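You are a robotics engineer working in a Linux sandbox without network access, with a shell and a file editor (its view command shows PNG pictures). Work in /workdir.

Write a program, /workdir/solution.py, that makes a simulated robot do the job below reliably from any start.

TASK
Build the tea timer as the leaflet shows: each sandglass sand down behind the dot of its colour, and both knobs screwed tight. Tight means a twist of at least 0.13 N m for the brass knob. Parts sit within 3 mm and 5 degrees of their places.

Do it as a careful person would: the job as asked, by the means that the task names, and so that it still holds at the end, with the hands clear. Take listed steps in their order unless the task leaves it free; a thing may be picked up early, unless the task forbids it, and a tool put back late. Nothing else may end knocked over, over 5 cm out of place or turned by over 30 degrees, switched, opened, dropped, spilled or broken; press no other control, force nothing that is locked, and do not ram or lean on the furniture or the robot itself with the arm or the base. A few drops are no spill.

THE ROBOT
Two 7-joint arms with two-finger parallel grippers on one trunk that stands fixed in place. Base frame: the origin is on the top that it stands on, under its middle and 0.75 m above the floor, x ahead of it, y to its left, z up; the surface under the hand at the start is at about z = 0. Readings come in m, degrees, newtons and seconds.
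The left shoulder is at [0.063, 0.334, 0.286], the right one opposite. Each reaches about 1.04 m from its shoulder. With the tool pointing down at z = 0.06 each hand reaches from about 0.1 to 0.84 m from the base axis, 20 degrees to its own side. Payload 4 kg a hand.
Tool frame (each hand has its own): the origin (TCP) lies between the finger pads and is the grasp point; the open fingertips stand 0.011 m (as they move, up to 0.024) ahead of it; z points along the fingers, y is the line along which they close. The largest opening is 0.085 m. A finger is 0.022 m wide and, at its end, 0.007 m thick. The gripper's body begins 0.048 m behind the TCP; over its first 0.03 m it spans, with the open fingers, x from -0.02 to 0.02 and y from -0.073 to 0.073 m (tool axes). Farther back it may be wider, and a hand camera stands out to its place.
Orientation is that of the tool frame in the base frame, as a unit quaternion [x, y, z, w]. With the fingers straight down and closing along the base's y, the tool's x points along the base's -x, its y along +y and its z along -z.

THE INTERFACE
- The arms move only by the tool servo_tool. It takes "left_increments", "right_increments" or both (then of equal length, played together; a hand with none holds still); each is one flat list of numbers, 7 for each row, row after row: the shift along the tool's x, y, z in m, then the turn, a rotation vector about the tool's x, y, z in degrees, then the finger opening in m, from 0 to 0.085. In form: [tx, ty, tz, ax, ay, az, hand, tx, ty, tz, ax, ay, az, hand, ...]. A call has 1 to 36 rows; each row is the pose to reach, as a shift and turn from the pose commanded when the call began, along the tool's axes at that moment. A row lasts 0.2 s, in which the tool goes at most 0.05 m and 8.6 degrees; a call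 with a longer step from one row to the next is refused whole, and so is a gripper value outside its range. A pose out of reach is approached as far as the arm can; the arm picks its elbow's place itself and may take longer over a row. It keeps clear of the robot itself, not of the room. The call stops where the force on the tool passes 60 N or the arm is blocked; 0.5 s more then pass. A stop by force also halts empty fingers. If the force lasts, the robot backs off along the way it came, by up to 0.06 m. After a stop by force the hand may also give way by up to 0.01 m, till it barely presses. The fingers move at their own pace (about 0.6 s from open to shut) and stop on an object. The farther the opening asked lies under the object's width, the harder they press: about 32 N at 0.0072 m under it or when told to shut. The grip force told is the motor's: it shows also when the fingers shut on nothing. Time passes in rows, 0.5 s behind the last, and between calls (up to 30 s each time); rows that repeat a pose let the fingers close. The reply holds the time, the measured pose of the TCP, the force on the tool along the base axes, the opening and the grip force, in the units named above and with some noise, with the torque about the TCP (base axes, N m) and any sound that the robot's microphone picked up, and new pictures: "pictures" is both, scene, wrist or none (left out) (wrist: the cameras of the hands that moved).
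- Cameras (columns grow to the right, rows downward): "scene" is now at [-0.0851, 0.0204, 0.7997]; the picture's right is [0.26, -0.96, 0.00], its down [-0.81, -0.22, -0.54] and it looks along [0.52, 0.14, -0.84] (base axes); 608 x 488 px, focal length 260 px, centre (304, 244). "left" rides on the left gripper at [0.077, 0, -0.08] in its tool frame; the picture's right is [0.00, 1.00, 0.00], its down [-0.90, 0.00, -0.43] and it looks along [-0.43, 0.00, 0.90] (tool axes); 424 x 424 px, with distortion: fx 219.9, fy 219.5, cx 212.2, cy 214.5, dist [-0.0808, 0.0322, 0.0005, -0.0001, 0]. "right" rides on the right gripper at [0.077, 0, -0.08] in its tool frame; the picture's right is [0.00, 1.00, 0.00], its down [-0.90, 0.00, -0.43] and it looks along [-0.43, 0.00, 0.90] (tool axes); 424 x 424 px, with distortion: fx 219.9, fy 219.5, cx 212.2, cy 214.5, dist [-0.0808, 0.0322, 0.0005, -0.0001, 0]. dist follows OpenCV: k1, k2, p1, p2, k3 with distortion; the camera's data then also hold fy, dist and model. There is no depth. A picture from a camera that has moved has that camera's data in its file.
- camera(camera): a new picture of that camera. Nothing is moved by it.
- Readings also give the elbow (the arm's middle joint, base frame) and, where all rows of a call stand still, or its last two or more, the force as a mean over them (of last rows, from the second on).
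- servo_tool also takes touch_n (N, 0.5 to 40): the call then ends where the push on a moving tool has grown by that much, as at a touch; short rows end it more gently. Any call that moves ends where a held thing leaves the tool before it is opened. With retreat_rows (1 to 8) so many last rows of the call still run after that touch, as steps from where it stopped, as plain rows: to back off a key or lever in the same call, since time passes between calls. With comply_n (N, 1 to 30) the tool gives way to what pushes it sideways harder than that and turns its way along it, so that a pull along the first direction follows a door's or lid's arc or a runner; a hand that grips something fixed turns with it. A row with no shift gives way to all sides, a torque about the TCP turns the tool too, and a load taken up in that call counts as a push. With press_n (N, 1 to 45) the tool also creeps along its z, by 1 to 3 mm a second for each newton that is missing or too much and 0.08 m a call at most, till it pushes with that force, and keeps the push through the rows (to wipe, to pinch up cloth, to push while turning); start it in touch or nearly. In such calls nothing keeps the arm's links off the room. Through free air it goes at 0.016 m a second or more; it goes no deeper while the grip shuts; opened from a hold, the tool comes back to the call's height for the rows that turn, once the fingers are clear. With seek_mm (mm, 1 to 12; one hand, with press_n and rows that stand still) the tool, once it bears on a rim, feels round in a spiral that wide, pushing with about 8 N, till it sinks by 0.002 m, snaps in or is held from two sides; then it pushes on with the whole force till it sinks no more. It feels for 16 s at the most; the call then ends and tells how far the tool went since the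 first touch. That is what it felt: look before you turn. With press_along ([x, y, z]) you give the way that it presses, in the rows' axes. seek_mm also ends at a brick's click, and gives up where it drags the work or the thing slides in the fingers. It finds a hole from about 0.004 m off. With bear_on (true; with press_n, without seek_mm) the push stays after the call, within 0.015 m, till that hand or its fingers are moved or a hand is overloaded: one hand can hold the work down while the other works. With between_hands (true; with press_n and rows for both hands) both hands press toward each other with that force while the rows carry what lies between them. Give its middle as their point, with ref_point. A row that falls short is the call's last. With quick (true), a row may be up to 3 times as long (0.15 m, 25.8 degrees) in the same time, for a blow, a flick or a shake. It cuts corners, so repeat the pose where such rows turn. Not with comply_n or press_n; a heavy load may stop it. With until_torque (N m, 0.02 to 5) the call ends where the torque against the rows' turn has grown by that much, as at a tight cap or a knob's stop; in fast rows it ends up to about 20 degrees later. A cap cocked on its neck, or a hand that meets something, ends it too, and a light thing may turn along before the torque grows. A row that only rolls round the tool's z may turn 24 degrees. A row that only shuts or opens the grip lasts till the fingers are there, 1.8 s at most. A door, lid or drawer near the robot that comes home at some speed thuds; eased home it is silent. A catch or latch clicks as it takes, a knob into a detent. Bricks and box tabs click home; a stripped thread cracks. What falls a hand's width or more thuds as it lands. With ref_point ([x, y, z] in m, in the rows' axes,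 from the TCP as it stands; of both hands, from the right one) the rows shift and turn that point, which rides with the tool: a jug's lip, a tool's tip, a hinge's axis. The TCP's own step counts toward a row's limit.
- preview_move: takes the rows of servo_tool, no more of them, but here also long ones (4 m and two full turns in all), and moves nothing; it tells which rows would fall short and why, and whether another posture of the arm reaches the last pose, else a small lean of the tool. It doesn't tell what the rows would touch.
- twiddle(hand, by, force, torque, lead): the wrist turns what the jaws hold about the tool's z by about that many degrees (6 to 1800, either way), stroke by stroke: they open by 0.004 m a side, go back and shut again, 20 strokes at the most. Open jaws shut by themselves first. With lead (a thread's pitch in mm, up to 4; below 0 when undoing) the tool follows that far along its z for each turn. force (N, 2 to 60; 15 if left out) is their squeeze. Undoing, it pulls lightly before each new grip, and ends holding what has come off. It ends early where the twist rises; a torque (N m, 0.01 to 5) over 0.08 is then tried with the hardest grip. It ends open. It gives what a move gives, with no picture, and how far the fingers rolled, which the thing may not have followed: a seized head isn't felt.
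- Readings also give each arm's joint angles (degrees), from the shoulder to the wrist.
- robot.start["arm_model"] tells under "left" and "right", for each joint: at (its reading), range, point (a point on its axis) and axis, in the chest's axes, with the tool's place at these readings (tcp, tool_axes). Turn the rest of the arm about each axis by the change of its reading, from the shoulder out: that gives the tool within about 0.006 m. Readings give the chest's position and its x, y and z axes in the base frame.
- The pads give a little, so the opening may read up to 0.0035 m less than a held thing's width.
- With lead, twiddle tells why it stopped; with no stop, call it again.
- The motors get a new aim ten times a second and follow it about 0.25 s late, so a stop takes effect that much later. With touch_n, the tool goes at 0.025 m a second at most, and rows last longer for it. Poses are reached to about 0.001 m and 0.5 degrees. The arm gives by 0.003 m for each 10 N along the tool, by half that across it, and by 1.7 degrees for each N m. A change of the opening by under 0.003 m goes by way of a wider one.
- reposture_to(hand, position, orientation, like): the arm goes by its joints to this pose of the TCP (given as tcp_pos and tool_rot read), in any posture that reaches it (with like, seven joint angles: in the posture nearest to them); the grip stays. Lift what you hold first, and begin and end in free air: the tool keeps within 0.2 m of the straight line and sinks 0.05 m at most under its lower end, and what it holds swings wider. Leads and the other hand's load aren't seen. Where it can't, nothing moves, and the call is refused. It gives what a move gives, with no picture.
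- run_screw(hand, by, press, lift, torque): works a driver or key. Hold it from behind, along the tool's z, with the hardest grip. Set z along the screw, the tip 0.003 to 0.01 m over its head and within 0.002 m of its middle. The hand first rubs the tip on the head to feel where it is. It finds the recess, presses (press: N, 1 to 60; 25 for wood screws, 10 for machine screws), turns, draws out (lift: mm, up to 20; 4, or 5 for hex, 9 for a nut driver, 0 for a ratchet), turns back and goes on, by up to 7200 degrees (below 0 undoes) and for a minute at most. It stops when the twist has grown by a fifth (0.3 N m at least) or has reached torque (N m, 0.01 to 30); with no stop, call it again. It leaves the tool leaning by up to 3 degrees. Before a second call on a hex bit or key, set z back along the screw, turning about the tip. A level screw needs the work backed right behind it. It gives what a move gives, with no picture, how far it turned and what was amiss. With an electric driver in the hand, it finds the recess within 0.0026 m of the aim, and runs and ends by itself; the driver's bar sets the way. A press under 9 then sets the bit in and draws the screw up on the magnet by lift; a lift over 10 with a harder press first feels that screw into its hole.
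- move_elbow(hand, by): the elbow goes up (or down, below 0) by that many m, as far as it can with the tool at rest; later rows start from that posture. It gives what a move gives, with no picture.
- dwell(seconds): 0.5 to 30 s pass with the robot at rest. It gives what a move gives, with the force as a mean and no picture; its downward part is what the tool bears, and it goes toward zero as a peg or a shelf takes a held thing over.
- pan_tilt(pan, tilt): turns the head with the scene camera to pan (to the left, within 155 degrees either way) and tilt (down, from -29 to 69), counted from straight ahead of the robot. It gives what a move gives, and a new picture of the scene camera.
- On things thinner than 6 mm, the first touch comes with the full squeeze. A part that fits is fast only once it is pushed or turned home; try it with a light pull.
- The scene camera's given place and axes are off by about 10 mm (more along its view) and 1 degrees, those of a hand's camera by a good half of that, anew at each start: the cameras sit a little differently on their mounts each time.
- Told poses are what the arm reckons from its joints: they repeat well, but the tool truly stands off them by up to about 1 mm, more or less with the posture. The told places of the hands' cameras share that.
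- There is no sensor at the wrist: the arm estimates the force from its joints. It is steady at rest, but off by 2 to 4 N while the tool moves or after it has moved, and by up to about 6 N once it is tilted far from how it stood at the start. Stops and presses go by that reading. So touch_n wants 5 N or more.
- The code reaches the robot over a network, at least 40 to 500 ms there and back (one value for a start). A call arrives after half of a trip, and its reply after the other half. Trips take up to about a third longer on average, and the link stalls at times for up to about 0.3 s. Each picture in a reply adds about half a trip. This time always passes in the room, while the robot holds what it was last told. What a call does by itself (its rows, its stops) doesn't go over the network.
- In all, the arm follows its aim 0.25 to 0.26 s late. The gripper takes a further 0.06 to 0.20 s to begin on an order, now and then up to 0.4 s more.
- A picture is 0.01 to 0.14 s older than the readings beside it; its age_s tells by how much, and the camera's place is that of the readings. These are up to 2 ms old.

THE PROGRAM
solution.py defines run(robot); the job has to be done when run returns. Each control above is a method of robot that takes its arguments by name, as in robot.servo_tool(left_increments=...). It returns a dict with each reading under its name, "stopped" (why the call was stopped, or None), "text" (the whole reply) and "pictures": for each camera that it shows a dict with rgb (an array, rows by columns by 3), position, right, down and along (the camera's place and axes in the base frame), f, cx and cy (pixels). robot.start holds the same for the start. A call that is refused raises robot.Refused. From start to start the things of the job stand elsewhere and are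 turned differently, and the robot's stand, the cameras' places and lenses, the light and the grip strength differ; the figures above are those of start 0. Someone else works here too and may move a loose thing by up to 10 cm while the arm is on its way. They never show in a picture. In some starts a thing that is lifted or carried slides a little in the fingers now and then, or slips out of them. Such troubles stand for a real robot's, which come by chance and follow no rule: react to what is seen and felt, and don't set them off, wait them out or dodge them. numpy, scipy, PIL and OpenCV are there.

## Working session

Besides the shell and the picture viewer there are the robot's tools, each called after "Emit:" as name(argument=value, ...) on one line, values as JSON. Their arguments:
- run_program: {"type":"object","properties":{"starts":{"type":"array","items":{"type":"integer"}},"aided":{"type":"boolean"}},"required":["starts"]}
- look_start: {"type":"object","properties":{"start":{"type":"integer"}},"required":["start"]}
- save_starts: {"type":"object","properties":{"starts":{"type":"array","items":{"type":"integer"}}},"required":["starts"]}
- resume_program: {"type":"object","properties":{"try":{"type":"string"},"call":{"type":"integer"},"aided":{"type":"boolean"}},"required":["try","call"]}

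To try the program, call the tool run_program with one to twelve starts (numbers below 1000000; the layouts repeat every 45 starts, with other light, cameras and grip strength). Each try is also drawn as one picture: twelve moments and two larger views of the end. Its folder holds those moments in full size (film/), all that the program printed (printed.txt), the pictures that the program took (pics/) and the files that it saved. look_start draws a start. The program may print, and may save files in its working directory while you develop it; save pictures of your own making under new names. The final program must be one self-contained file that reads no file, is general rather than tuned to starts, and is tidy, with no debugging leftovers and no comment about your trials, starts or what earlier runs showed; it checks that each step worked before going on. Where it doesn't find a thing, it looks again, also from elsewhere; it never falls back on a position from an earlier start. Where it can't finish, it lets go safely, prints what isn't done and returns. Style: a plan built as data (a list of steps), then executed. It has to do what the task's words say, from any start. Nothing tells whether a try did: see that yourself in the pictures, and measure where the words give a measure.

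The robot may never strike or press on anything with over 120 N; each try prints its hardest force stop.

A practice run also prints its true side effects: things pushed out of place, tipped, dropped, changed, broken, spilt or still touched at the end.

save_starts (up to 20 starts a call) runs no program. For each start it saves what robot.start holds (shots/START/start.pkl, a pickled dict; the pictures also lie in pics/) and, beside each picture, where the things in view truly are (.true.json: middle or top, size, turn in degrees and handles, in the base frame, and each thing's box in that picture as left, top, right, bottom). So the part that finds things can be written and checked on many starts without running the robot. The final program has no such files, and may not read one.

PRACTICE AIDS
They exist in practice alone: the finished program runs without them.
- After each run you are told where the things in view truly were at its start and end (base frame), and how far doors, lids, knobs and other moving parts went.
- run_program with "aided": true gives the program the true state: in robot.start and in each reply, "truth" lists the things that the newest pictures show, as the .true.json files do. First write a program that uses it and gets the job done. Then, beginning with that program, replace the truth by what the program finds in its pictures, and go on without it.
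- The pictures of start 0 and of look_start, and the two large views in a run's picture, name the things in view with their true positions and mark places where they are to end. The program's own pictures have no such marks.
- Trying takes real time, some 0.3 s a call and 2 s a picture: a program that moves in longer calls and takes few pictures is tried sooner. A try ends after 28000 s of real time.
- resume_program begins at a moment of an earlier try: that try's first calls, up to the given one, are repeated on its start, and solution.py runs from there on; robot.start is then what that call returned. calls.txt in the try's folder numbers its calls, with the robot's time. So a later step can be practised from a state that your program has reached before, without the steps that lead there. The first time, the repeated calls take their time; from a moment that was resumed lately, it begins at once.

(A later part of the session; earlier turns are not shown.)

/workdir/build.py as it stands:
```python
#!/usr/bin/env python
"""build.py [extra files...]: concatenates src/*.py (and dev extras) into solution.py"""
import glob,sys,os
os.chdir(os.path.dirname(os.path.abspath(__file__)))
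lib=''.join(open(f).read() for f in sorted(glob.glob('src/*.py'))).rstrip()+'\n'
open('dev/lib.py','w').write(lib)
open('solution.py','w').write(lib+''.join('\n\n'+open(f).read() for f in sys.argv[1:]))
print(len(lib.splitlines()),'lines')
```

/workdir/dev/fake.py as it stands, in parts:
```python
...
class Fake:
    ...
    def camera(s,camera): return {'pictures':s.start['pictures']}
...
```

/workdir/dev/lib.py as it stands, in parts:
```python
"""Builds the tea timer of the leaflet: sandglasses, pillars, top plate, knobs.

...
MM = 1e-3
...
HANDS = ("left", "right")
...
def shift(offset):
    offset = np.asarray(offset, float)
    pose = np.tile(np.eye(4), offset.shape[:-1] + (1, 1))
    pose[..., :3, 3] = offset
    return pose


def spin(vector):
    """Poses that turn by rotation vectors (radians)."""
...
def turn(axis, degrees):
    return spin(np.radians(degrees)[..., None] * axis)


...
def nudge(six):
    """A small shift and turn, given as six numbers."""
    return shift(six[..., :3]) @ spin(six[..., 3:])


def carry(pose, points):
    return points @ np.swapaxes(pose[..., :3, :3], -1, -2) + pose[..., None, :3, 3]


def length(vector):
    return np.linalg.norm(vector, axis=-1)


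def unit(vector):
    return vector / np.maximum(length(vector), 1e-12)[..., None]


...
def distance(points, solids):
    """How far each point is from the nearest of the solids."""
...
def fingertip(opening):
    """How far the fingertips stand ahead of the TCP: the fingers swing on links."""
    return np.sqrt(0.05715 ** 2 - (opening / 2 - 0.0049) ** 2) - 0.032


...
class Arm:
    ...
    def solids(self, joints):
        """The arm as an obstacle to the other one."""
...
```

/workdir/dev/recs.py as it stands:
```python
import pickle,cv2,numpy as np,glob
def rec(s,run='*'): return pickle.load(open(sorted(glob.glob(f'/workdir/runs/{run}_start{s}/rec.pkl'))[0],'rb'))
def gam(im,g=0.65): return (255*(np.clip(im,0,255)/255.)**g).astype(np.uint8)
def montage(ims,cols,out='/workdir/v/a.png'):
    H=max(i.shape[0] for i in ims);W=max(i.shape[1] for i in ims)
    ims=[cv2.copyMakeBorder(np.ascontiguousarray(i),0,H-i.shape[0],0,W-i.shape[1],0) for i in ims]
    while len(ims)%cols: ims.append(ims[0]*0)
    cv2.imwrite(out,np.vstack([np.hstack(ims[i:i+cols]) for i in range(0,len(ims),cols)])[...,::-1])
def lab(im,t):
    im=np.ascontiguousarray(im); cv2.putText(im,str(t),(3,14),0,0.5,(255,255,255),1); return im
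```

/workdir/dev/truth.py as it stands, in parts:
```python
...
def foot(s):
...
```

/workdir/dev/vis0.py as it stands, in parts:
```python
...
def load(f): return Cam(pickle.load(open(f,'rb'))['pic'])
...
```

View /workdir/v/a.png

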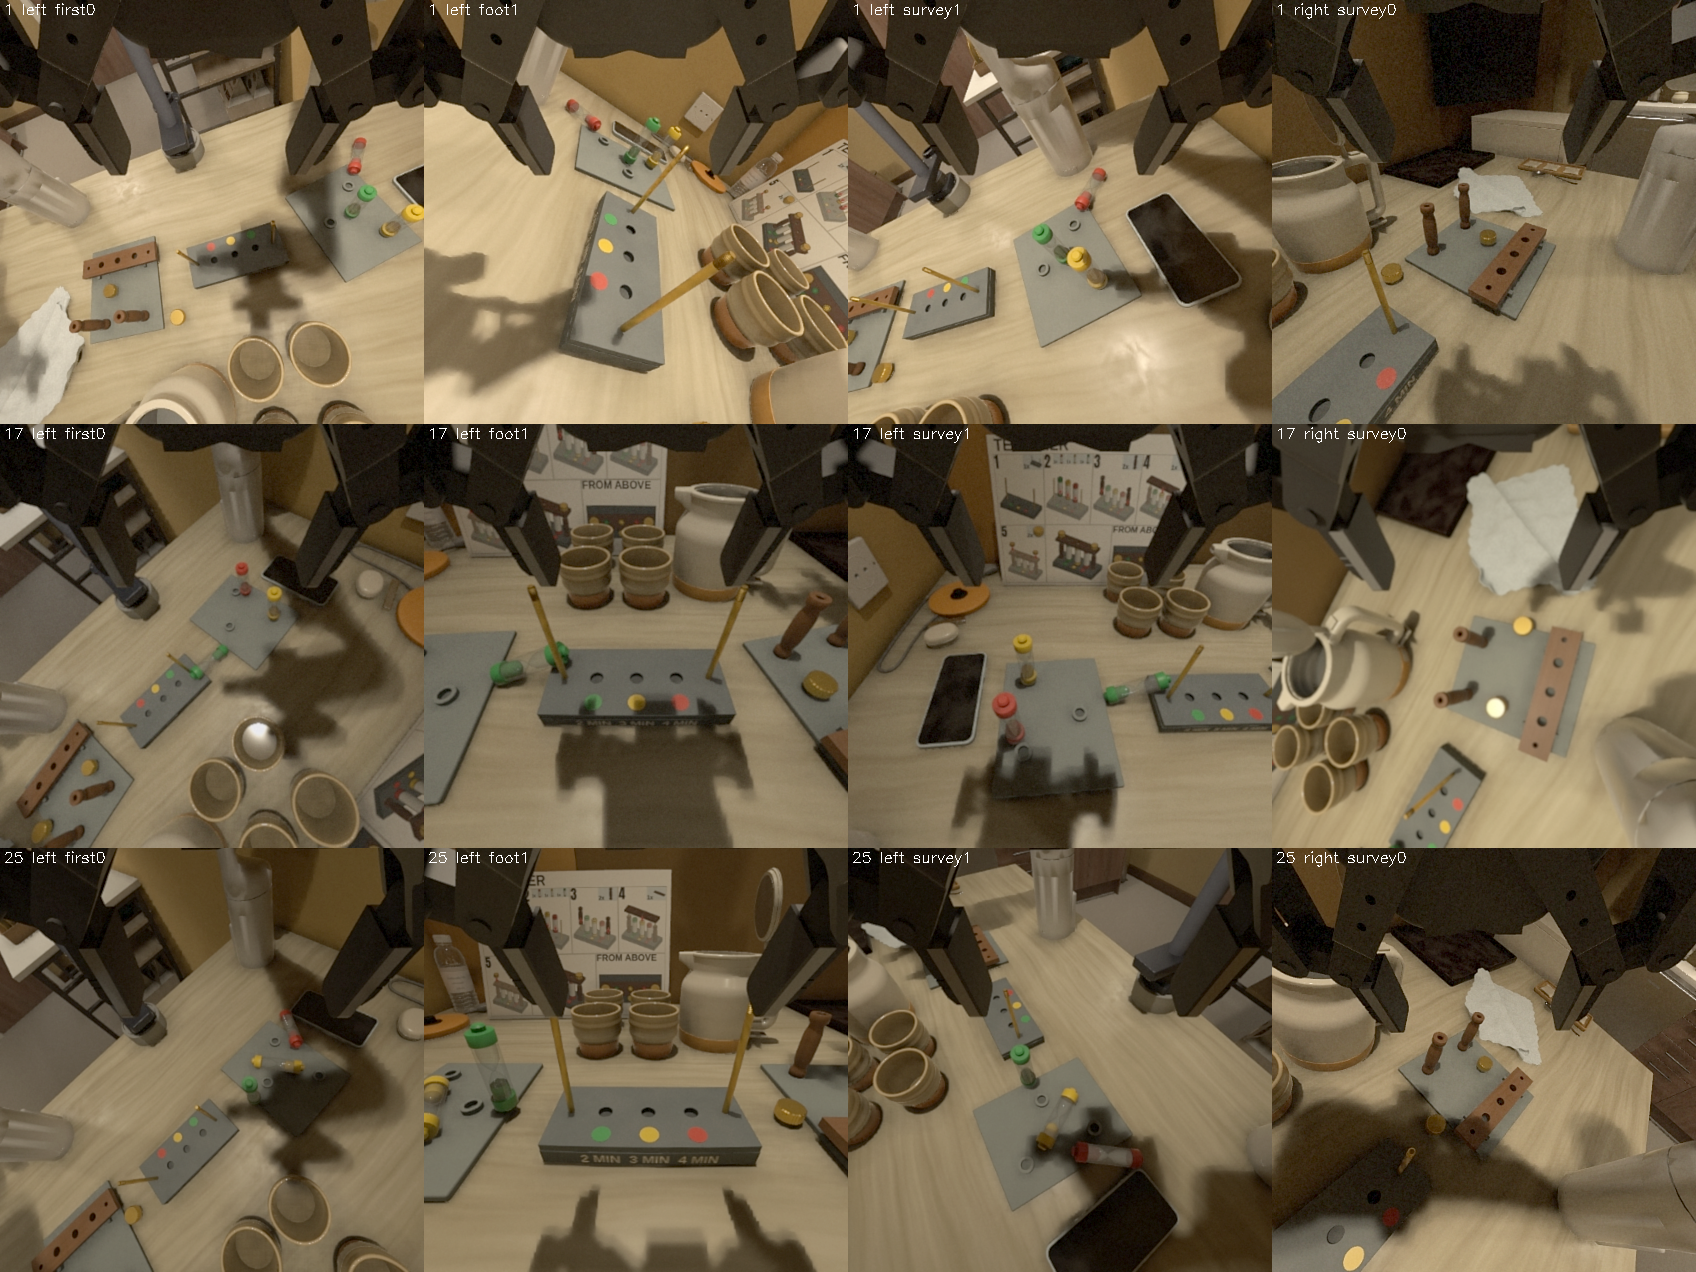

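```bash
cd /workdir/src && cat > 30_view.py <<'E'
# ---------------------------------------------------------------- pictures

@dataclass
class Lens:
    """What has been learnt about one camera: how it sits on its mount, and how it shows grey."""
    error: np.ndarray = field(default_factory=lambda: np.zeros(6))
    grey: np.ndarray = field(default_factory=lambda: np.zeros(2))


def sample(image, pixels, outside=0.0):
    grid = pixels.astype(np.float32).reshape(len(pixels), -1, 2)
    values = cv2.remap(image, grid, None, cv2.INTER_LINEAR, borderValue=(outside,) * 4)
    return values.reshape(pixels.shape[:-1] + image.shape[2:])


def finger_blocks(opening):
    """Corner points, in the tool frame, of the parts of a gripper that stand in its camera's view."""
    half, tip = opening / 2, fingertip(opening)
    sections = [(0.0115, half, half + 0.008, tip + 0.0005), (0.0115, half, half + 0.0145, tip - 0.007),
                (0.0115, half, half + 0.016, tip - 0.036), (0.021, half - 0.002, half + 0.036, tip - 0.040),
                (0.021, half - 0.002, half + 0.038, tip - 0.052), (0.021, 0.0, 0.075, -0.075)]
    blocks = [np.array([(x * wide, side * y, z) for wide, *ys, z in pair for x in (-1, 1) for y in ys])
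              for pair in zip(sections, sections[1:]) for side in (-1, 1)]
    return blocks + [np.array(list(itertools.product((-0.04, 0.03), (-0.04, 0.04), (-0.048, -0.085))))]


class View:
    """One picture, with the camera that took it."""

    def __init__(self, picture, lens, tool=None, opening=0.0):
        self.lens, self.tool, self.opening = lens, tool, opening
        self.told = shift(picture["position"])
        self.told[:3, :3] = Rotation.from_matrix(np.c_[picture["right"], picture["down"], picture["along"]]).as_matrix()
        self.focal = np.array([picture["f"], picture.get("fy", picture["f"])])
        self.centre = np.array([picture["cx"], picture["cy"]])
        self.distortion = picture.get("dist", np.zeros(5))
        self.rgb = cv2.GaussianBlur(picture["rgb"].astype(np.float32), (0, 0), 0.6)
        light = np.log(cv2.GaussianBlur(self.rgb, (0, 0), 0.7) + 4)
        self.chroma = light[..., [0, 2]] - light[..., [1]]

    @property
    def pose(self):
        return self.told @ nudge(self.lens.error)

    def project(self, points, pose=None):
        pose = self.pose if pose is None else pose
        x, y, z = np.moveaxis((points - pose[:3, 3]) @ pose[:3, :3], -1, 0)
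        z = np.maximum(z, 0.3 * np.hypot(x, y) + 1e-6)
        x, y = x / z, y / z
        k1, k2, p1, p2, k3 = self.distortion
        r = x * x + y * y
        gain = 1 + r * (k1 + r * (k2 + r * k3))
        bent = [x * gain + 2 * p1 * x * y + p2 * (r + 2 * x * x), y * gain + p1 * (r + 2 * y * y) + 2 * p2 * x * y]
        return np.stack(bent, -1) * self.focal + self.centre

    def uncovered(self):
        """1 where the camera's own gripper leaves the picture free."""
        free = np.ones(self.rgb.shape[:2], np.float32)
        if self.tool is not None:
            for block in finger_blocks(self.opening):
                corners = self.project(carry(self.tool, block)).clip(-999, 999)
                cv2.fillConvexPoly(free, cv2.convexHull(corners.round().astype(np.int32)), 0)
        return cv2.erode(free, np.ones((3, 3)), borderValue=0)


E
cd .. && python build.py && cd dev && cat > t2.py <<'E'
from lib import *
from recs import *
import truth
from scipy.optimize import least_squares
np.set_printoptions(precision=3,suppress=True,linewidth=200)
def toolpose(st,h): return shift(st[h+'_tcp_pos'])@spin(Rotation.from_quat(st[h+'_tool_rot']).as_rotvec())
def views(s,run='*'):
    L={h:Lens() for h in(*HANDS,'scene')}; V={}
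    for r in rec(s,run):
        h=r['hand']; v=View(r['pic'],L[h],*(() if h=='scene' else (toolpose(r['state'],h),r['state'][h+'_opening']))); v.rec=r; V[h,r['name']]=v
    return L,V
HUES={'green':unit(np.array([-0.75,-0.65])),'yellow':unit(np.array([0.2,-1.6])),'red':unit(np.array([1.05,-0.3]))}
def spot_dots(view,centre,span):
    cell=0.002
    offsets=np.arange(-span,span,cell); grid=np.stack(np.meshgrid(centre[0]+offsets,centre[1]+offsets,[0.024],indexing='ij'),-1)[:,:,0]
    uv=view.project(grid); ch=sample(view.chroma,uv)
    ring=np.zeros((17,17),np.float32); yy,xx=np.mgrid[-8:9,-8:9]; r=np.hypot(xx,yy)
    k=(r<=3)/(r<=3).sum()-((r>5)&(r<=7))/((r>5)&(r<=7)).sum()
    blob=cv2.filter2D(ch,-1,k)*sample(view.uncovered(),uv)[...,None]
    maps={}
    for n,d in HUES.items():
        a=blob@d; maps[n]=a-0.7*np.abs(blob@np.array([-d[1],d[0]]))
    best=(-9,)
    for yaw in range(-80,81,4):
        step=np.round(turn(Z,yaw)[:2,1]*0.04/cell).astype(int)
        for order in itertools.permutations(HUES):
            three=np.stack([np.roll(maps[n],step*(i-1),(0,1)) for i,n in enumerate(order)])
            sc=three.min(0)+0.3*three.mean(0); i=np.unravel_index(np.argmax(sc),sc.shape)
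            if sc[i]>best[0]: best=(sc[i],order,yaw,grid[i])
    return best
if __name__=='__main__':
  for s in(0,1,4,9,17,19,22,25,26,37,39,44):
    L,V=views(s); F=truth.foot(s); o=[]
    for k,v in V.items():
        if k[1][:4] in('scen','firs','foot'):
            b=spot_dots(v,(0.28,0) if k[1][:4]!='foot' else F,0.25 if k[1][:4]!='foot' else 0.12); e=length((b[3]-F+(0.027,0,0))[:2])
            o.append(f"{b[0]:.2f}{'' if b[1]==('green','yellow','red') else '!'}/{e*1000:.0f}")
    print(s,' '.join(o))
  ims=[]
  for k in(('left','foot0'),('right','foot1')):
    v=V[k]; im=gam(v.rec['pic']['rgb']); m=v.uncovered(); im[cv2.Canny((m*255).astype(np.uint8),50,99)>0]=(255,0,255); ims.append(im[::-1,::-1])
  for n in('heldgreen','overk0'):
    r=pickle.load(open(f'/workdir/runs/008_start29/{n}.pkl','rb')); v=View(r['pic'],Lens(),toolpose(r['reply'],r['hand']),r['reply'][r['hand']+'_opening']); im=gam(r['pic']['rgb']); m=v.uncovered(); im[cv2.Canny((m*255).astype(np.uint8),50,99)>0]=(255,0,255); ims.append(im[::-1,::-1])
  montage(ims,4)
E
time python t2.py
```

```text
488 lines
0 0.30/4 0.62/4 0.66/8 0.95/4 1.06/4 0.73/4 0.84/5 0.82/7 0.85/6 0.90/7 0.97/7
1 0.32/31 0.68/6 0.63/4 0.86/5 1.01/6 0.69/4 0.52/6 0.86/4 1.13/7 1.10/3 1.26/4
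4 0.40/27 0.72/10 0.64/2 0.95/12 1.01/21 0.72/21 1.19/12 0.83/2 1.14/4 0.86/5 1.27/2
9 0.43/4 0.65/6 0.65/10 0.96/4 1.09/5 0.82/6 1.06/2 0.85/7 1.05/5 0.96/11 0.69/11
17 0.37/31 0.69/4 0.65/4 1.00/3 0.93/2 0.89/5 1.08/3 1.00/5 1.16/6 0.75/9 1.30/5
19 0.34/9 0.70/2 0.64/4 0.87/4 1.10/2 0.70/5 0.94/2 0.85/1 0.97/2 1.06/2 0.83/1
22 0.25/17 0.71/4 0.67/6 1.06/2 1.07/2 0.77/2 0.61/2 1.00/6 1.23/6 0.88/5 0.97/8
25 0.46/4 0.71/18 0.60/13 0.93/14 1.12/18 0.67/21 0.92/14 0.79/11 0.83/10 0.80/9 0.49/8
26 0.43/4 0.65/9 0.65/10 0.91/6 1.05/6 0.66/8 0.87/8 0.86/7 0.98/9 0.96/9 0.87/7
37 0.33/21 0.63/7 0.68/2 0.94/9 0.86/8 0.73/11 1.04/9 1.00/1 0.97/1 1.15/2 0.69/3
39 0.40/11 0.71/4 0.65/4 0.99/2 1.13/1 0.96/3 1.08/2 1.08/3 1.14/2 0.74/4 0.95/5
44 0.43/4 0.66/3 0.62/8 0.88/1 0.84/1 0.80/1 1.03/1 0.90/8 1.07/5 0.55/9 1.20/3
real	0m8.498s
user	0m7.639s
sys	0m0.700s
```

View /workdir/v/a.png

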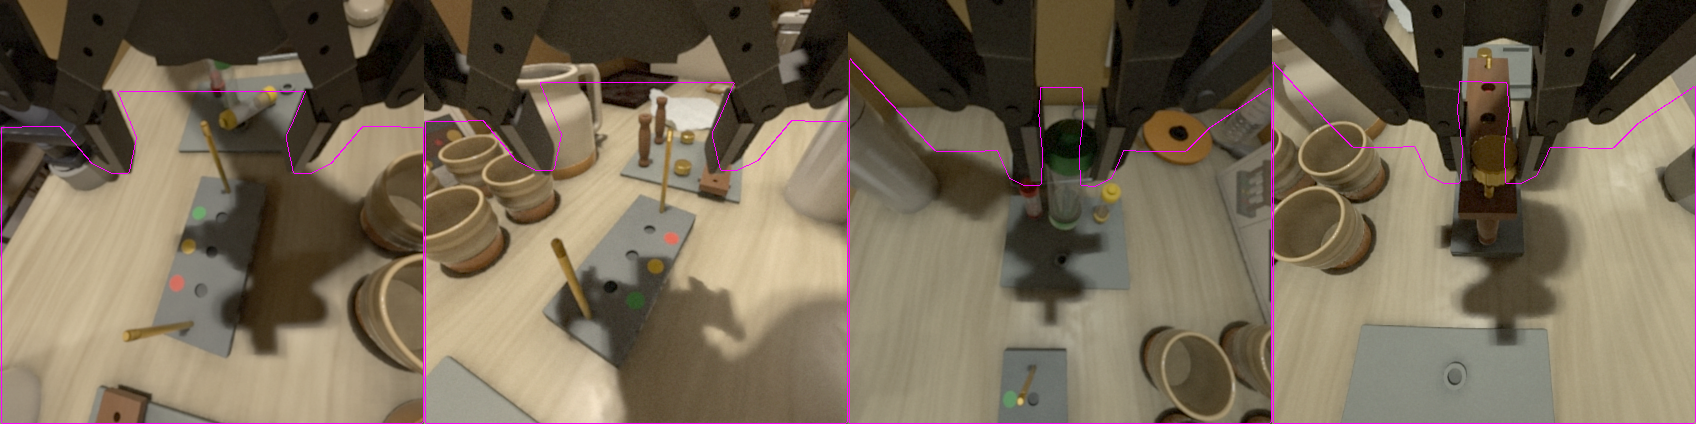

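```bash
cd /workdir/dev && cat > t3.py <<'E'
from t2 import *
DOTS=np.array([(-0.027,y,0.024) for y in(0.04,0,-0.04)])
def calib(V,h,F):
    vs=[v for k,v in V.items() if k[0]==h and k[1][:4]=='foot']; obs=[]
    for v in vs:
        b=spot_dots(v,F,0.12); P=carry(shift(b[3])@turn(Z,b[2]),DOTS-DOTS[1]); o=[]
        for p,n in zip(P,b[1]):
            g=p+np.stack(np.meshgrid(np.arange(-.016,.0161,.0005),np.arange(-.016,.0161,.0005),[0],indexing='ij'),-1)[:,:,0]
            ch=sample(v.chroma,v.project(g)); r=length(g-p); e=(ch-np.median(ch[(r>0.012)&(r<0.016)],0))@HUES[n]
            m=(e>0.5*np.percentile(e[r<0.007],70))&(r<0.013); o.append(v.project(g[m].mean(0)))
        obs.append(o)
    obs=np.array(obs)
    def res(x):
        vs[0].lens.error=x[:6]; P=carry(shift(F+(x[6],x[7],x[8]))@turn(Z,x[9]),DOTS)
        return np.r_[np.concatenate([(v.project(P)-o).ravel() for v,o in zip(vs,obs)]),x[:3]/0.006*.4,x[3:6]/0.012*.4,x[8]/0.001*.4]
    r=least_squares(res,np.zeros(10),x_scale=[1e-3]*9+[.1],loss='soft_l1',f_scale=0.7); res(r.x)
    T=shift(F+r.x[6:9])@turn(Z,r.x[9])
    g=carry(T,np.array([(x,y,0.024) for x in np.arange(0.012,0.035,0.003) for y in np.arange(-0.06,0.06,0.004)]))
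    vs[0].lens.grey=np.median(np.concatenate([sample(v.chroma,v.project(g)) for v in vs]),0)
    return r.x,np.sqrt(np.mean(r.fun[:-7]**2))
if __name__=='__main__':
  S={}
  for s in(0,1,4,9,17,19,22,25,26,37,39,44):
    L,V=views(s); F=truth.foot(s)
    for h in HANDS:
        x,e=calib(V,h,F); print(s,h,(x[:3]*1000).round(1),np.degrees(x[3:6]).round(2),(x[6:9]*1000).round(1),x[9].round(1),round(e,2),L[h].grey.round(2))
    for (h,n),v in V.items():
        if h=='scene' or n[:5]=='first': continue
        free=v.uncovered()
        def add(name,P):
            uv=v.project(np.array(P,float)); ok=sample(free,uv)>0.9
            S.setdefault(name,[]).append(np.c_[sample(v.chroma,uv)-v.lens.grey,sample(v.rgb,uv).max(1)][ok])
        rnd=np.random.default_rng(0).normal(0,1,(30,3)); disc=unit(rnd*(1,1,0))*np.sqrt(np.linspace(0,1,30))[:,None]; ball=unit(rnd)*np.linspace(0.3,1,30)[:,None]
        for t in v.rec['truth']:
            c=np.array(t['centre']); nm=t['name']
            if length(c-v.pose[:3,3])>0.3 or 'board' in nm: continue
            if 'sandglass' in nm and t['tilt']==0: add(nm.split()[0],c+Z*0.0365+disc*0.008); add(nm.split()[0]+'low',c-Z*0.0365+disc*0.008); add(nm.split()[0]+'sand',c-Z*0.022+ball*0.004); add('air',c+Z*0.017+ball*0.004)
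            if 'pillar' in nm: add('walnut',c+ball*0.005+np.linspace(-.035,.035,30)[:,None]*Z)
            if 'plate' in nm: add('plate',carry(shift(c)@turn(Z,t['yaw']),np.array([(x,y,0.005) for x in np.linspace(-.08,.08,15) for y in(-.013,.013)])))
            if 'knob' in nm and t['tilt']==0: add('brass',c+Z*0.003+disc*0.01)
            if 'cup' in nm: add('cup',c+ball*0.025)
        if n[:4]=='foot':
            for p,nm in zip(DOTS,HUES): add(nm+'dot',F+p+disc*0.005)
            add('rod',[F+(0,y,z) for y in(-.072,.072) for z in np.linspace(.03,.125,15)])
            add('table',F+(-0.09,0,0)+disc*0.04); add('foot',F+(0.024,0,0.024)+disc*(0.01,0.05,0))
  ims=[]
  for k,l in S.items():
    a=np.concatenate(l); im=np.full((280,280,3),255,np.uint8)
    for g in np.arange(-3,3.1,0.5):
        cv2.line(im,(int((g+1.25)*80),0),(int((g+1.25)*80),280),(0,0,0) if g==0 else(220,220,220)); cv2.line(im,(0,int((0.6-g)*80)),(280,int((0.6-g)*80)),(0,0,0) if g==0 else(220,220,220))
    for x,y,b in a[np.random.default_rng(0).permutation(len(a))[:4000]]:
        u,w=int((x+1.25)*80),int((0.6-y)*80)
        if 0<=u<280 and 0<=w<280: im[w,u]=(0,0,255) if b<35 else (0,160,0) if b<100 else(255,0,0)
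    cv2.putText(im,k,(3,14),0,0.5,(0,0,0),1); ims.append(cv2.copyMakeBorder(im,1,1,1,1,0))
  montage(ims,6)
E
time python t3.py
```

```text
0 left [-0.9 -5.4  5.6] [-0.45 -0.35 -0.17] [ 0.4 -0.5 -0.1] -0.6 0.42 [ 0.03 -0.18]
0 right [-4.7  6.1 -6.3] [ 0.22 -0.15 -0.23] [-1.1 -1.2  0.1] 0.1 0.26 [ 0.02 -0.17]
1 left [-1.2  5.4 -2. ] [-0.08 -0.23  0.1 ] [-1.5  0.4  1.7] 0.1 0.42 [ 0.07 -0.19]
1 right [-2.3  1.   7.5] [ 0.01 -0.06 -0.11] [ 0.3  0.5 -0.9] -0.6 0.08 [ 0.04 -0.19]
4 left [  7.5  -6.  -14.1] [-0.16  0.55  0.01] [ 0.4 -0.1  0.3] -0.3 0.17 [ 0.04 -0.18]
4 right [-2.6 -2.  -1. ] [ 0.05  0.04 -0.1 ] [-1.5 -0.6  0.2] -0.9 0.51 [ 0.   -0.18]
9 left [ 1.9 -0.7  6.5] [-0.26  0.29  0.23] [ 0.4 -0.1  0.6] 0.2 0.25 [ 0.04 -0.12]
9 right [-3.  -0.4 11.7] [-0.61 -0.56 -0.13] [-0.9  0.6 -0.7] 0.7 0.51 [ 0.01 -0.12]
17 left [4.1 0.2 1.3] [ 0.05 -0.26 -0.26] [0.1 0.5 0.5] 0.4 0.37 [ 0.03 -0.15]
17 right [-2.4  1.4  5.1] [-0.11 -0.15 -0.21] [ 0.7  1.1 -0.3] 0.4 0.44 [ 0.11 -0.36]
19 left [ 0.7 -1.4 -1.5] [-0.09  0.14 -0.05] [-1.   0.   0.9] -0.3 0.26 [ 0.01 -0.13]
19 right [-2.6 -0.4  4. ] [0.61 0.6  0.48] [ 0.4 -0.2 -0.5] -0.1 0.28 [-0.02 -0.11]
22 left [-1.8  1.8 -2.1] [ 0.18  0.3  -0.47] [-0.7 -0.9  0.6] 1.2 0.29 [ 0.06 -0.14]
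22 right [ 0.7 -4.7  6.8] [ 0.42 -0.19 -0.45] [-0.6  0.1 -0.4] -0.1 0.26 [ 0.01 -0.16]
25 left [11.6  4.3 14.3] [-0.38  0.25  0.21] [-1.7  0.   0.8] -1.0 0.37 [ 0.04 -0.18]
25 right [ -4.6   9.1 -10.6] [-0.3   1.17  0.1 ] [-0.4  0.3 -0.6] 1.2 0.26 [ 0.11 -0.28]
26 left [3.3 3.5 2.3] [-0.44  0.11 -0.11] [-1.  -0.7  0.4] -0.3 0.46 [-0.02 -0.11]
26 right [-0.  -3.1 -5.3] [0.69 0.26 0.26] [-0.6 -0.1 -0.5] -0.0 0.25 [-0.   -0.13]
37 left [-5.2 -3.1  4.4] [-0.21 -0.22 -0.27] [-1.1  0.3  0.3] 0.6 0.32 [ 0.02 -0.15]
37 right [-0.3  0.8 -0.9] [ 0.08 -0.05 -0.21] [ 0.4  0.3 -0.5] 0.7 0.25 [ 0.08 -0.21]
39 left [-1.2 -0.8 -1.1] [-0.39  0.15  0.07] [-0.  -0.6 -0.4] 0.1 0.25 [ 0.07 -0.19]
39 right [-0.7 -4.2 -5.8] [-0.42  0.1   0.11] [ 0.2  0.8 -1.1] -0.2 0.2 [ 0.02 -0.16]
44 left [ 0.   2.3 -8.4] [ 0.03 -0.11 -0.16] [-0.8  0.5  0.4] 0.7 0.28 [ 0.02 -0.1 ]
44 right [-4.1  4.  -5.1] [ 0.02  0.25 -0.06] [ 0.7 -0.4 -1.2] 0.5 0.25 [ 0.1  -0.22]
real	0m8.841s
user	0m8.589s
sys	0m0.426s
```

View /workdir/v/a.png

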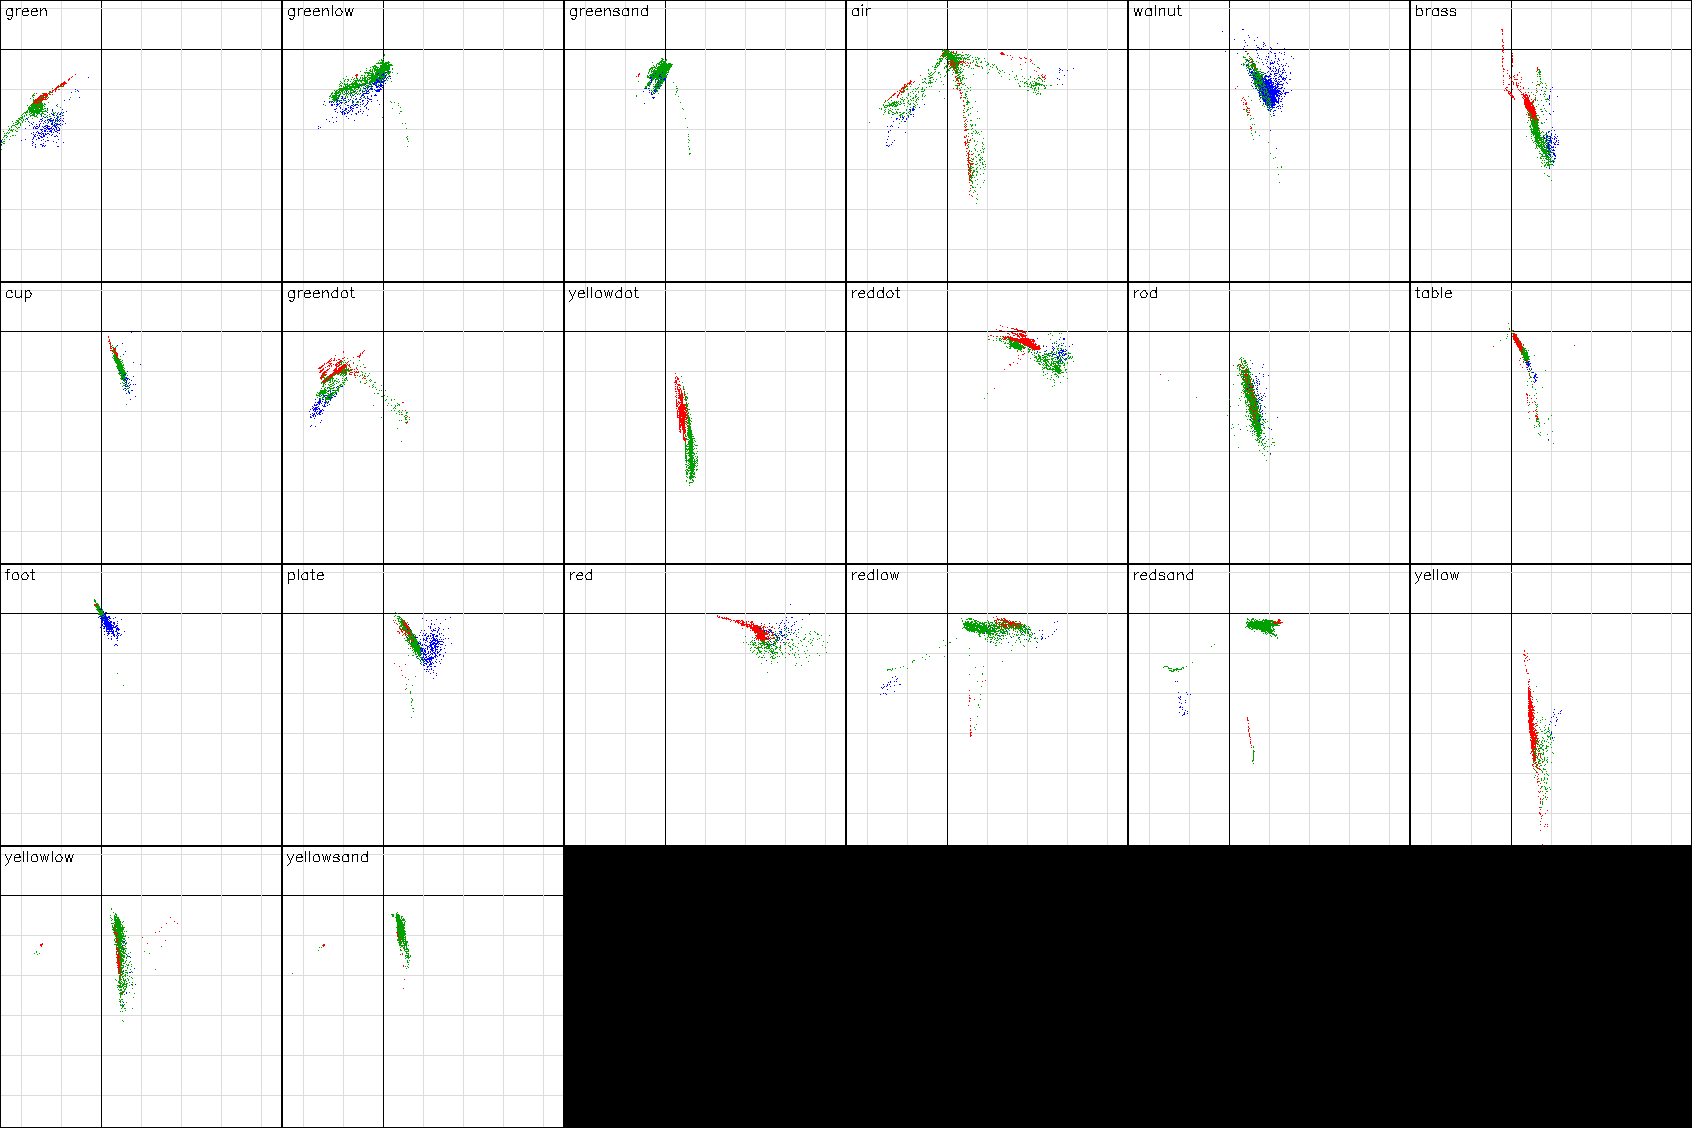

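```bash
cd /workdir/src && cat > 30_view.py <<'E'
# ---------------------------------------------------------------- pictures

def ramp(value, low, high):
    return np.clip((value - low) / (high - low), 0, 1)


def sample(image, pixels):
    grid = pixels.astype(np.float32).reshape(len(pixels), -1, 2)
    return cv2.remap(image, grid, None, cv2.INTER_LINEAR).reshape(pixels.shape[:-1] + image.shape[2:])


def finger_blocks(opening):
    """Corner points, in the tool frame, of the parts of a gripper that stand in its camera's view."""
    half, tip = opening / 2, fingertip(opening)
    sections = [(0.011, half, half + 0.008, tip), (0.011, half, half + 0.0145, tip - 0.007),
                (0.011, half, half + 0.016, tip - 0.036), (0.02, half + 0.001, half + 0.034, tip - 0.044),
                (0.02, half + 0.001, half + 0.036, tip - 0.054), (0.02, 0.008, 0.075, -0.075)]
    blocks = [np.array([(x * wide, side * y, z) for wide, *ys, z in pair for x in (-1, 1) for y in ys])
              for pair in zip(sections, sections[1:]) for side in (-1, 1)]
    return blocks + [np.array(list(itertools.product((-0.02, 0.02), (-0.04, 0.04), (-0.05, -0.075))))]


class View:
    """One picture and its camera. `mount` is the error of that camera's place, shared by all its views."""

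    def __init__(self, picture, mount, tool=None, opening=0.0):
        self.mount = mount
        axes = Rotation.from_matrix(np.c_[picture["right"], picture["down"], picture["along"]])
        self.told = shift(picture["position"]) @ spin(axes.as_rotvec())
        self.focal = np.array([picture["f"], picture.get("fy", picture["f"])])
        self.centre = np.array([picture["cx"], picture["cy"]])
        self.distortion = picture.get("dist", np.zeros(5))
        self.rgb = cv2.GaussianBlur(picture["rgb"].astype(np.float32), (0, 0), 0.6)
        self.free = np.ones(self.rgb.shape[:2], np.float32)
        for block in finger_blocks(opening) if tool is not None else ():
            corners = self.project(carry(tool, block)).round().astype(np.int32)
            cv2.fillConvexPoly(self.free, cv2.convexHull(corners), 0)
        self.colours = self._colours()

    def _colours(self):
        """How well each pixel fits each material. Shade makes a colour warmer, but hardly redder."""
        smooth = cv2.GaussianBlur(self.rgb, (0, 0), 0.7) + 4
        red, green, blue = np.moveaxis(np.log(smooth), -1, 0)
        redness = 0.91 * (red - green) + 0.41 * (blue - green)
        redness -= np.median(redness[self.free > 0])
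        warmth = 0.41 * (red - green) - 0.91 * (blue - green)
        beyond_shade = warmth - np.clip(0.25 * (6.2 - red), 0.25, 0.7)
        pure_red = ramp(redness - 0.3 * warmth, 0.12, 0.35)
        return {"green": ramp(-redness - 0.35 * warmth, 0.0, 0.25) * ramp(-redness, 0.1, 0.3),
                "red": pure_red,
                "yellow": ramp(beyond_shade, 0.2, 0.6) * ramp(-redness, -0.15, -0.02),
                "walnut": ramp(redness, 0.06, 0.14) * (1 - pure_red)}

    @property
    def pose(self):
        return self.told @ nudge(self.mount)

    def project(self, points, pose=None):
        pose = self.pose if pose is None else pose
        x, y, z = np.moveaxis(carry(np.linalg.inv(pose), points), -1, 0)
        z = np.maximum(z, 0.3 * np.hypot(x, y) + 1e-6)
        x, y = x / z, y / z
        k1, k2, p1, p2, k3 = self.distortion
        r = x * x + y * y
        gain = 1 + r * (k1 + r * (k2 + r * k3))
        bent = [x * gain + 2 * p1 * x * y + p2 * (r + 2 * x * x), y * gain + p1 * (r + 2 * y * y) + 2 * p2 * x * y]
        return np.stack(bent, -1) * self.focal + self.centre

    def sees(self, points, solids):
        """Which of the points lie in the picture, behind neither the fingers nor the solids."""
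        rays = unit(self.pose[:3, 3] - points)[:, None] * np.arange(0.004, 0.16, 0.008)[:, None]
        return (sample(self.free, self.project(points)) > 0.99) & (distance(points[:, None] + rays, solids).min(1) > 0)


# A convex piece of a thing: its corner points and its material (None for clear glass).
Piece = namedtuple("Piece", "points colour")
# The pose that fits a thing's outline to the pictures, and how much of that outline they bear out.
Fit = namedtuple("Fit", "pose support")


def lathe(colour, profile, x=0.0, y=0.0):
    """A round piece from its (radius, height) profile in mm."""
    around = np.linspace(0, 2 * np.pi, 24, endpoint=False)
    rings = [np.c_[x + r * np.cos(around), y + r * np.sin(around), np.full(24, z)] for r, z in profile]
    return Piece(np.vstack(rings) * MM, colour)


def outline(view, pieces, pose, solids):
    """For each piece, the points of its outline that the view sees, and their outward normals in pixels."""
    loops = []
    for piece in pieces:
        pixels = view.project(carry(pose, piece.points))
        order = cv2.convexHull(pixels.astype(np.float32), returnPoints=False)[:, 0]
        sides = np.roll(pixels[order], -1, 0) - pixels[order]
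        depth = length(carry(pose, piece.points).mean(0) - view.pose[:3, 3])
        loops.append((piece.points[order], pixels[order], length(sides), unit(sides[:, ::-1] * (1, -1)), depth))
    for piece, (corners, _, lengths, normals, depth) in zip(pieces, loops):
        marks = np.r_[0, np.cumsum(lengths)]
        if piece.colour is None or not 10 < marks[-1] < 2500:
            continue
        place = np.interp(np.arange(0, marks[-1], 2.5), marks, np.arange(len(marks)))
        side = place.astype(int)
        points = corners[side] + (place - side)[:, None] * (np.roll(corners, -1, 0) - corners)[side]
        pixels = view.project(carry(pose, points))
        keep = view.sees(carry(pose, points), solids)
        for cover, (_, start, _, outward, cover_depth) in zip(pieces, loops):
            if cover is not piece and (cover.colour == piece.colour or cover_depth < depth):
                keep &= np.sum((pixels[:, None] - start) * outward, -1).max(1) > 0.7
        if keep.any():
            yield points[keep], normals[side[keep]], piece.colour


def find_edges(view, pixels, normals, colour, span):
    """Where, within `span` pixels along each normal, the colour ends, and how clearly."""
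    steps = np.arange(-span - 3, span + 3.1, 0.5)
    lines = pixels[:, None] + normals[:, None] * steps[:, None]
    drop = ndimage.correlate1d(sample(view.colours[colour], lines), np.repeat([0.2, 0, -0.2], [5, 1, 5]), axis=1)
    contrast = length(np.gradient(sample(view.rgb, lines), axis=1))
    contrast /= contrast.max(1, keepdims=True) + 1e-3
    score = np.maximum(drop, 0) * contrast * np.exp(-0.5 * (steps / (span + 1)) ** 2)
    rows, best = np.arange(len(pixels)), np.argmax(score[:, 6:-6], 1) + 6
    before, peak, after = (score[rows, best + k] for k in (-1, 0, 1))
    offset = steps[best] + np.clip(0.25 * (after - before) / (2 * peak - before - after + 1e-6), -0.5, 0.5)
    clear = ramp(drop[rows, best], 0.15, 0.5) * sample(view.free, lines[rows, best + 2])
    return pixels + normals * offset[:, None], clear


def fit(pieces, pose, views, spread, solids=(), frame=None, spans=(6, 4, 3, 2, 2), mount=None):
    """Draws a thing's outline onto the edges in the views.

    `spread` tells how far the pose may be off, along and about the axes of `frame` (mm and
    degrees). With `mount`, that camera error is corrected as well, in place.
    """
    frame = shift(pose[:3, 3]) if frame is None else frame
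    local = np.linalg.inv(frame) @ pose
    mount_spread = np.zeros(6) if mount is None else np.repeat([6.0, 0.5], 3)
    scale = np.r_[spread, mount_spread] * np.tile(np.repeat([MM, np.radians(1)], 3), 2)
    state = np.zeros(12 + 2 * len(views))
    if mount is not None:
        state[6:12] = mount / scale[6:]
    trials = np.vstack([np.zeros(12), np.eye(12) * 1e-3])
    support = 0.0
    for span in spans:
        six = (state[:12] + trials) * scale
        poses = frame @ nudge(six[:, :6]) @ local
        slopes, gaps, weights = [], [], []
        for number, view in enumerate(views):
            cameras = view.told @ nudge(six[:, 6:]) if view.mount is mount else view.pose
            sway = slice(12 + 2 * number, 14 + 2 * number)
            for points, normals, colour in outline(view, pieces, poses[0], solids):
                pixels = view.project(carry(poses, points), cameras) + 0.5 * state[sway]
                edges, clear = find_edges(view, pixels[0], normals, colour, span)
                slope = np.zeros((len(points), len(state)))
                slope[:, :12] = np.sum((pixels[1:] - pixels[0]) * normals, -1).T / 1e-3
                slope[:, sway] = 0.5 * normals
                slopes.append(slope)
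                gaps.append(np.sum((edges - pixels[0]) * normals, -1))
                weights.append(clear)
        if not slopes:
            return Fit(pose, 0.0)
        slopes, gaps, weights = np.vstack(slopes), np.concatenate(gaps), np.concatenate(weights)
        step = np.zeros(len(state))
        for _ in range(5):
            robust = slopes.T * (weights / (1 + ((gaps - slopes @ step) / (0.3 * span + 0.1)) ** 2) ** 2)
            step = np.linalg.solve(robust @ slopes + np.eye(len(state)), robust @ gaps - state)
        state += step
        support = np.sum(weights / (1 + ((gaps - slopes @ step) / 1.2) ** 4)) / (len(gaps) + 10)
        if mount is not None:
            mount[:] = state[6:12] * scale[6:]
    return Fit(frame @ nudge(state[:6] * scale[:6]) @ local, support)


E
cat > 40_parts.py <<'E'
# ---------------------------------------------------------------- the parts

GLASS_COLOURS = ("green", "yellow", "red")
FOOT_TOP, ROD_TOP = 0.024, 0.131
DOT_X, SOCKET_Y, ROD_Y = -0.027, (0.04, 0.0, -0.04), (0.072, -0.072)


def mirrored(colour, *profiles):
    return [lathe(colour, [(r, side * z) for r, z in profile]) for profile in profiles for side in (1, -1)]


def foot_pieces(colours):
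    dots = [lathe(colour, [(8.25, FOOT_TOP / MM)], DOT_X / MM, y / MM) for colour, y in zip(colours, SOCKET_Y)]
    rods = [lathe("yellow", profile, 0, y / MM) for y in ROD_Y
            for profile in ([(3, FOOT_TOP / MM), (3, 120)], [(2.5, 120), (2.5, ROD_TOP / MM)])]
    return dots + rods


def glass_pieces(colour):
    return mirrored(colour, [(12, 30.5), (12, 42.5)], [(5.7, 42.5), (5.7, 48)]) + [lathe(None, [(11, -30.5), (11, 30.5)])]


PILLAR_PIECES = mirrored("walnut", [(10, 31.5), (10, 42.5)]) + [lathe("walnut", [(8, -31.5), (10, -8), (10, 8), (8, 31.5)])]
PLATE_PIECES = [Piece(np.array(list(itertools.product((-20, 20), (-87, 87), (-5.5, 5.5)))) * MM, "walnut")]
KNOB_PIECES = [lathe("yellow", [(13.5, -3.5), (13.5, 9.5)]), lathe("yellow", [(8, -9.5), (8, -3.5)])]


E
cd .. && python build.py && cd dev && cat > vt.py <<'E'
from lib import *
from recs import *
import truth,time
np.set_printoptions(precision=3,suppress=True,linewidth=200)
STARTS=(0,1,4,9,17,19,22,25,26,37,39,44)
def toolpose(st,h): return shift(st[h+'_tcp_pos'])@spin(Rotation.from_quat(st[h+'_tool_rot']).as_rotvec())
def mkview(r,L):
    h=r['hand']; v=View(r['pic'],L[h],*(() if h=='scene' else (toolpose(r['state'],h),r['state'][h+'_opening']))); v.rec=r; return v
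def views(s,run='010',L=None):
    L=L or {h:np.zeros(6) for h in(*HANDS,'scene')}
    return L,{(r['hand'],r['name']):mkview(r,L) for r in rec(s,run)}
def overlay(v,pieces,pose,size=50,sc=4,solids=(),at=None):
    c=v.project((pose[:3,3] if at is None else at)[None])[0].round().astype(int); o=c-size
    M=np.array([[sc,0,-o[0]*sc+sc/2-.5],[0,sc,-o[1]*sc+sc/2-.5]]); im=gam(cv2.warpAffine(v.rec['pic']['rgb'],M,(2*size*sc,2*size*sc),flags=cv2.INTER_CUBIC),0.55)
    for pts,n,col in outline(v,pieces,pose,solids):
        px=v.project(carry(pose,pts)); e,w=find_edges(v,px,n,col,2)
        for p,q,k in zip(px,e,w):
            cv2.circle(im,tuple((M@np.r_[p,1]).round().astype(int)),1,(0,255,255) if k>0.3 and length(p-q)<1.2 else (255,0,255),-1)
    return im[::-1,::-1]
E
python - <<'E'
from vt import *
ims=[]
for s,ks in((25,(('left','survey1'),('right','survey0'))),(17,(('left','foot1'),('right','survey0'))),(1,(('left','survey1'),('right','survey0')))):
    L,V=views(s)
    for k in ks:
        v=V[k]; c=v.colours; im=np.dstack([c['red']+c['yellow'],c['green']+c['yellow'],c['walnut']]).clip(0,1)*255*(0.4+0.6*v.free[...,None])
        ims+=[gam(v.rec['pic']['rgb'])[::-1,::-1],im.astype(np.uint8)[::-1,::-1]]
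montage(ims,4)
E
```

```text
622 lines
```

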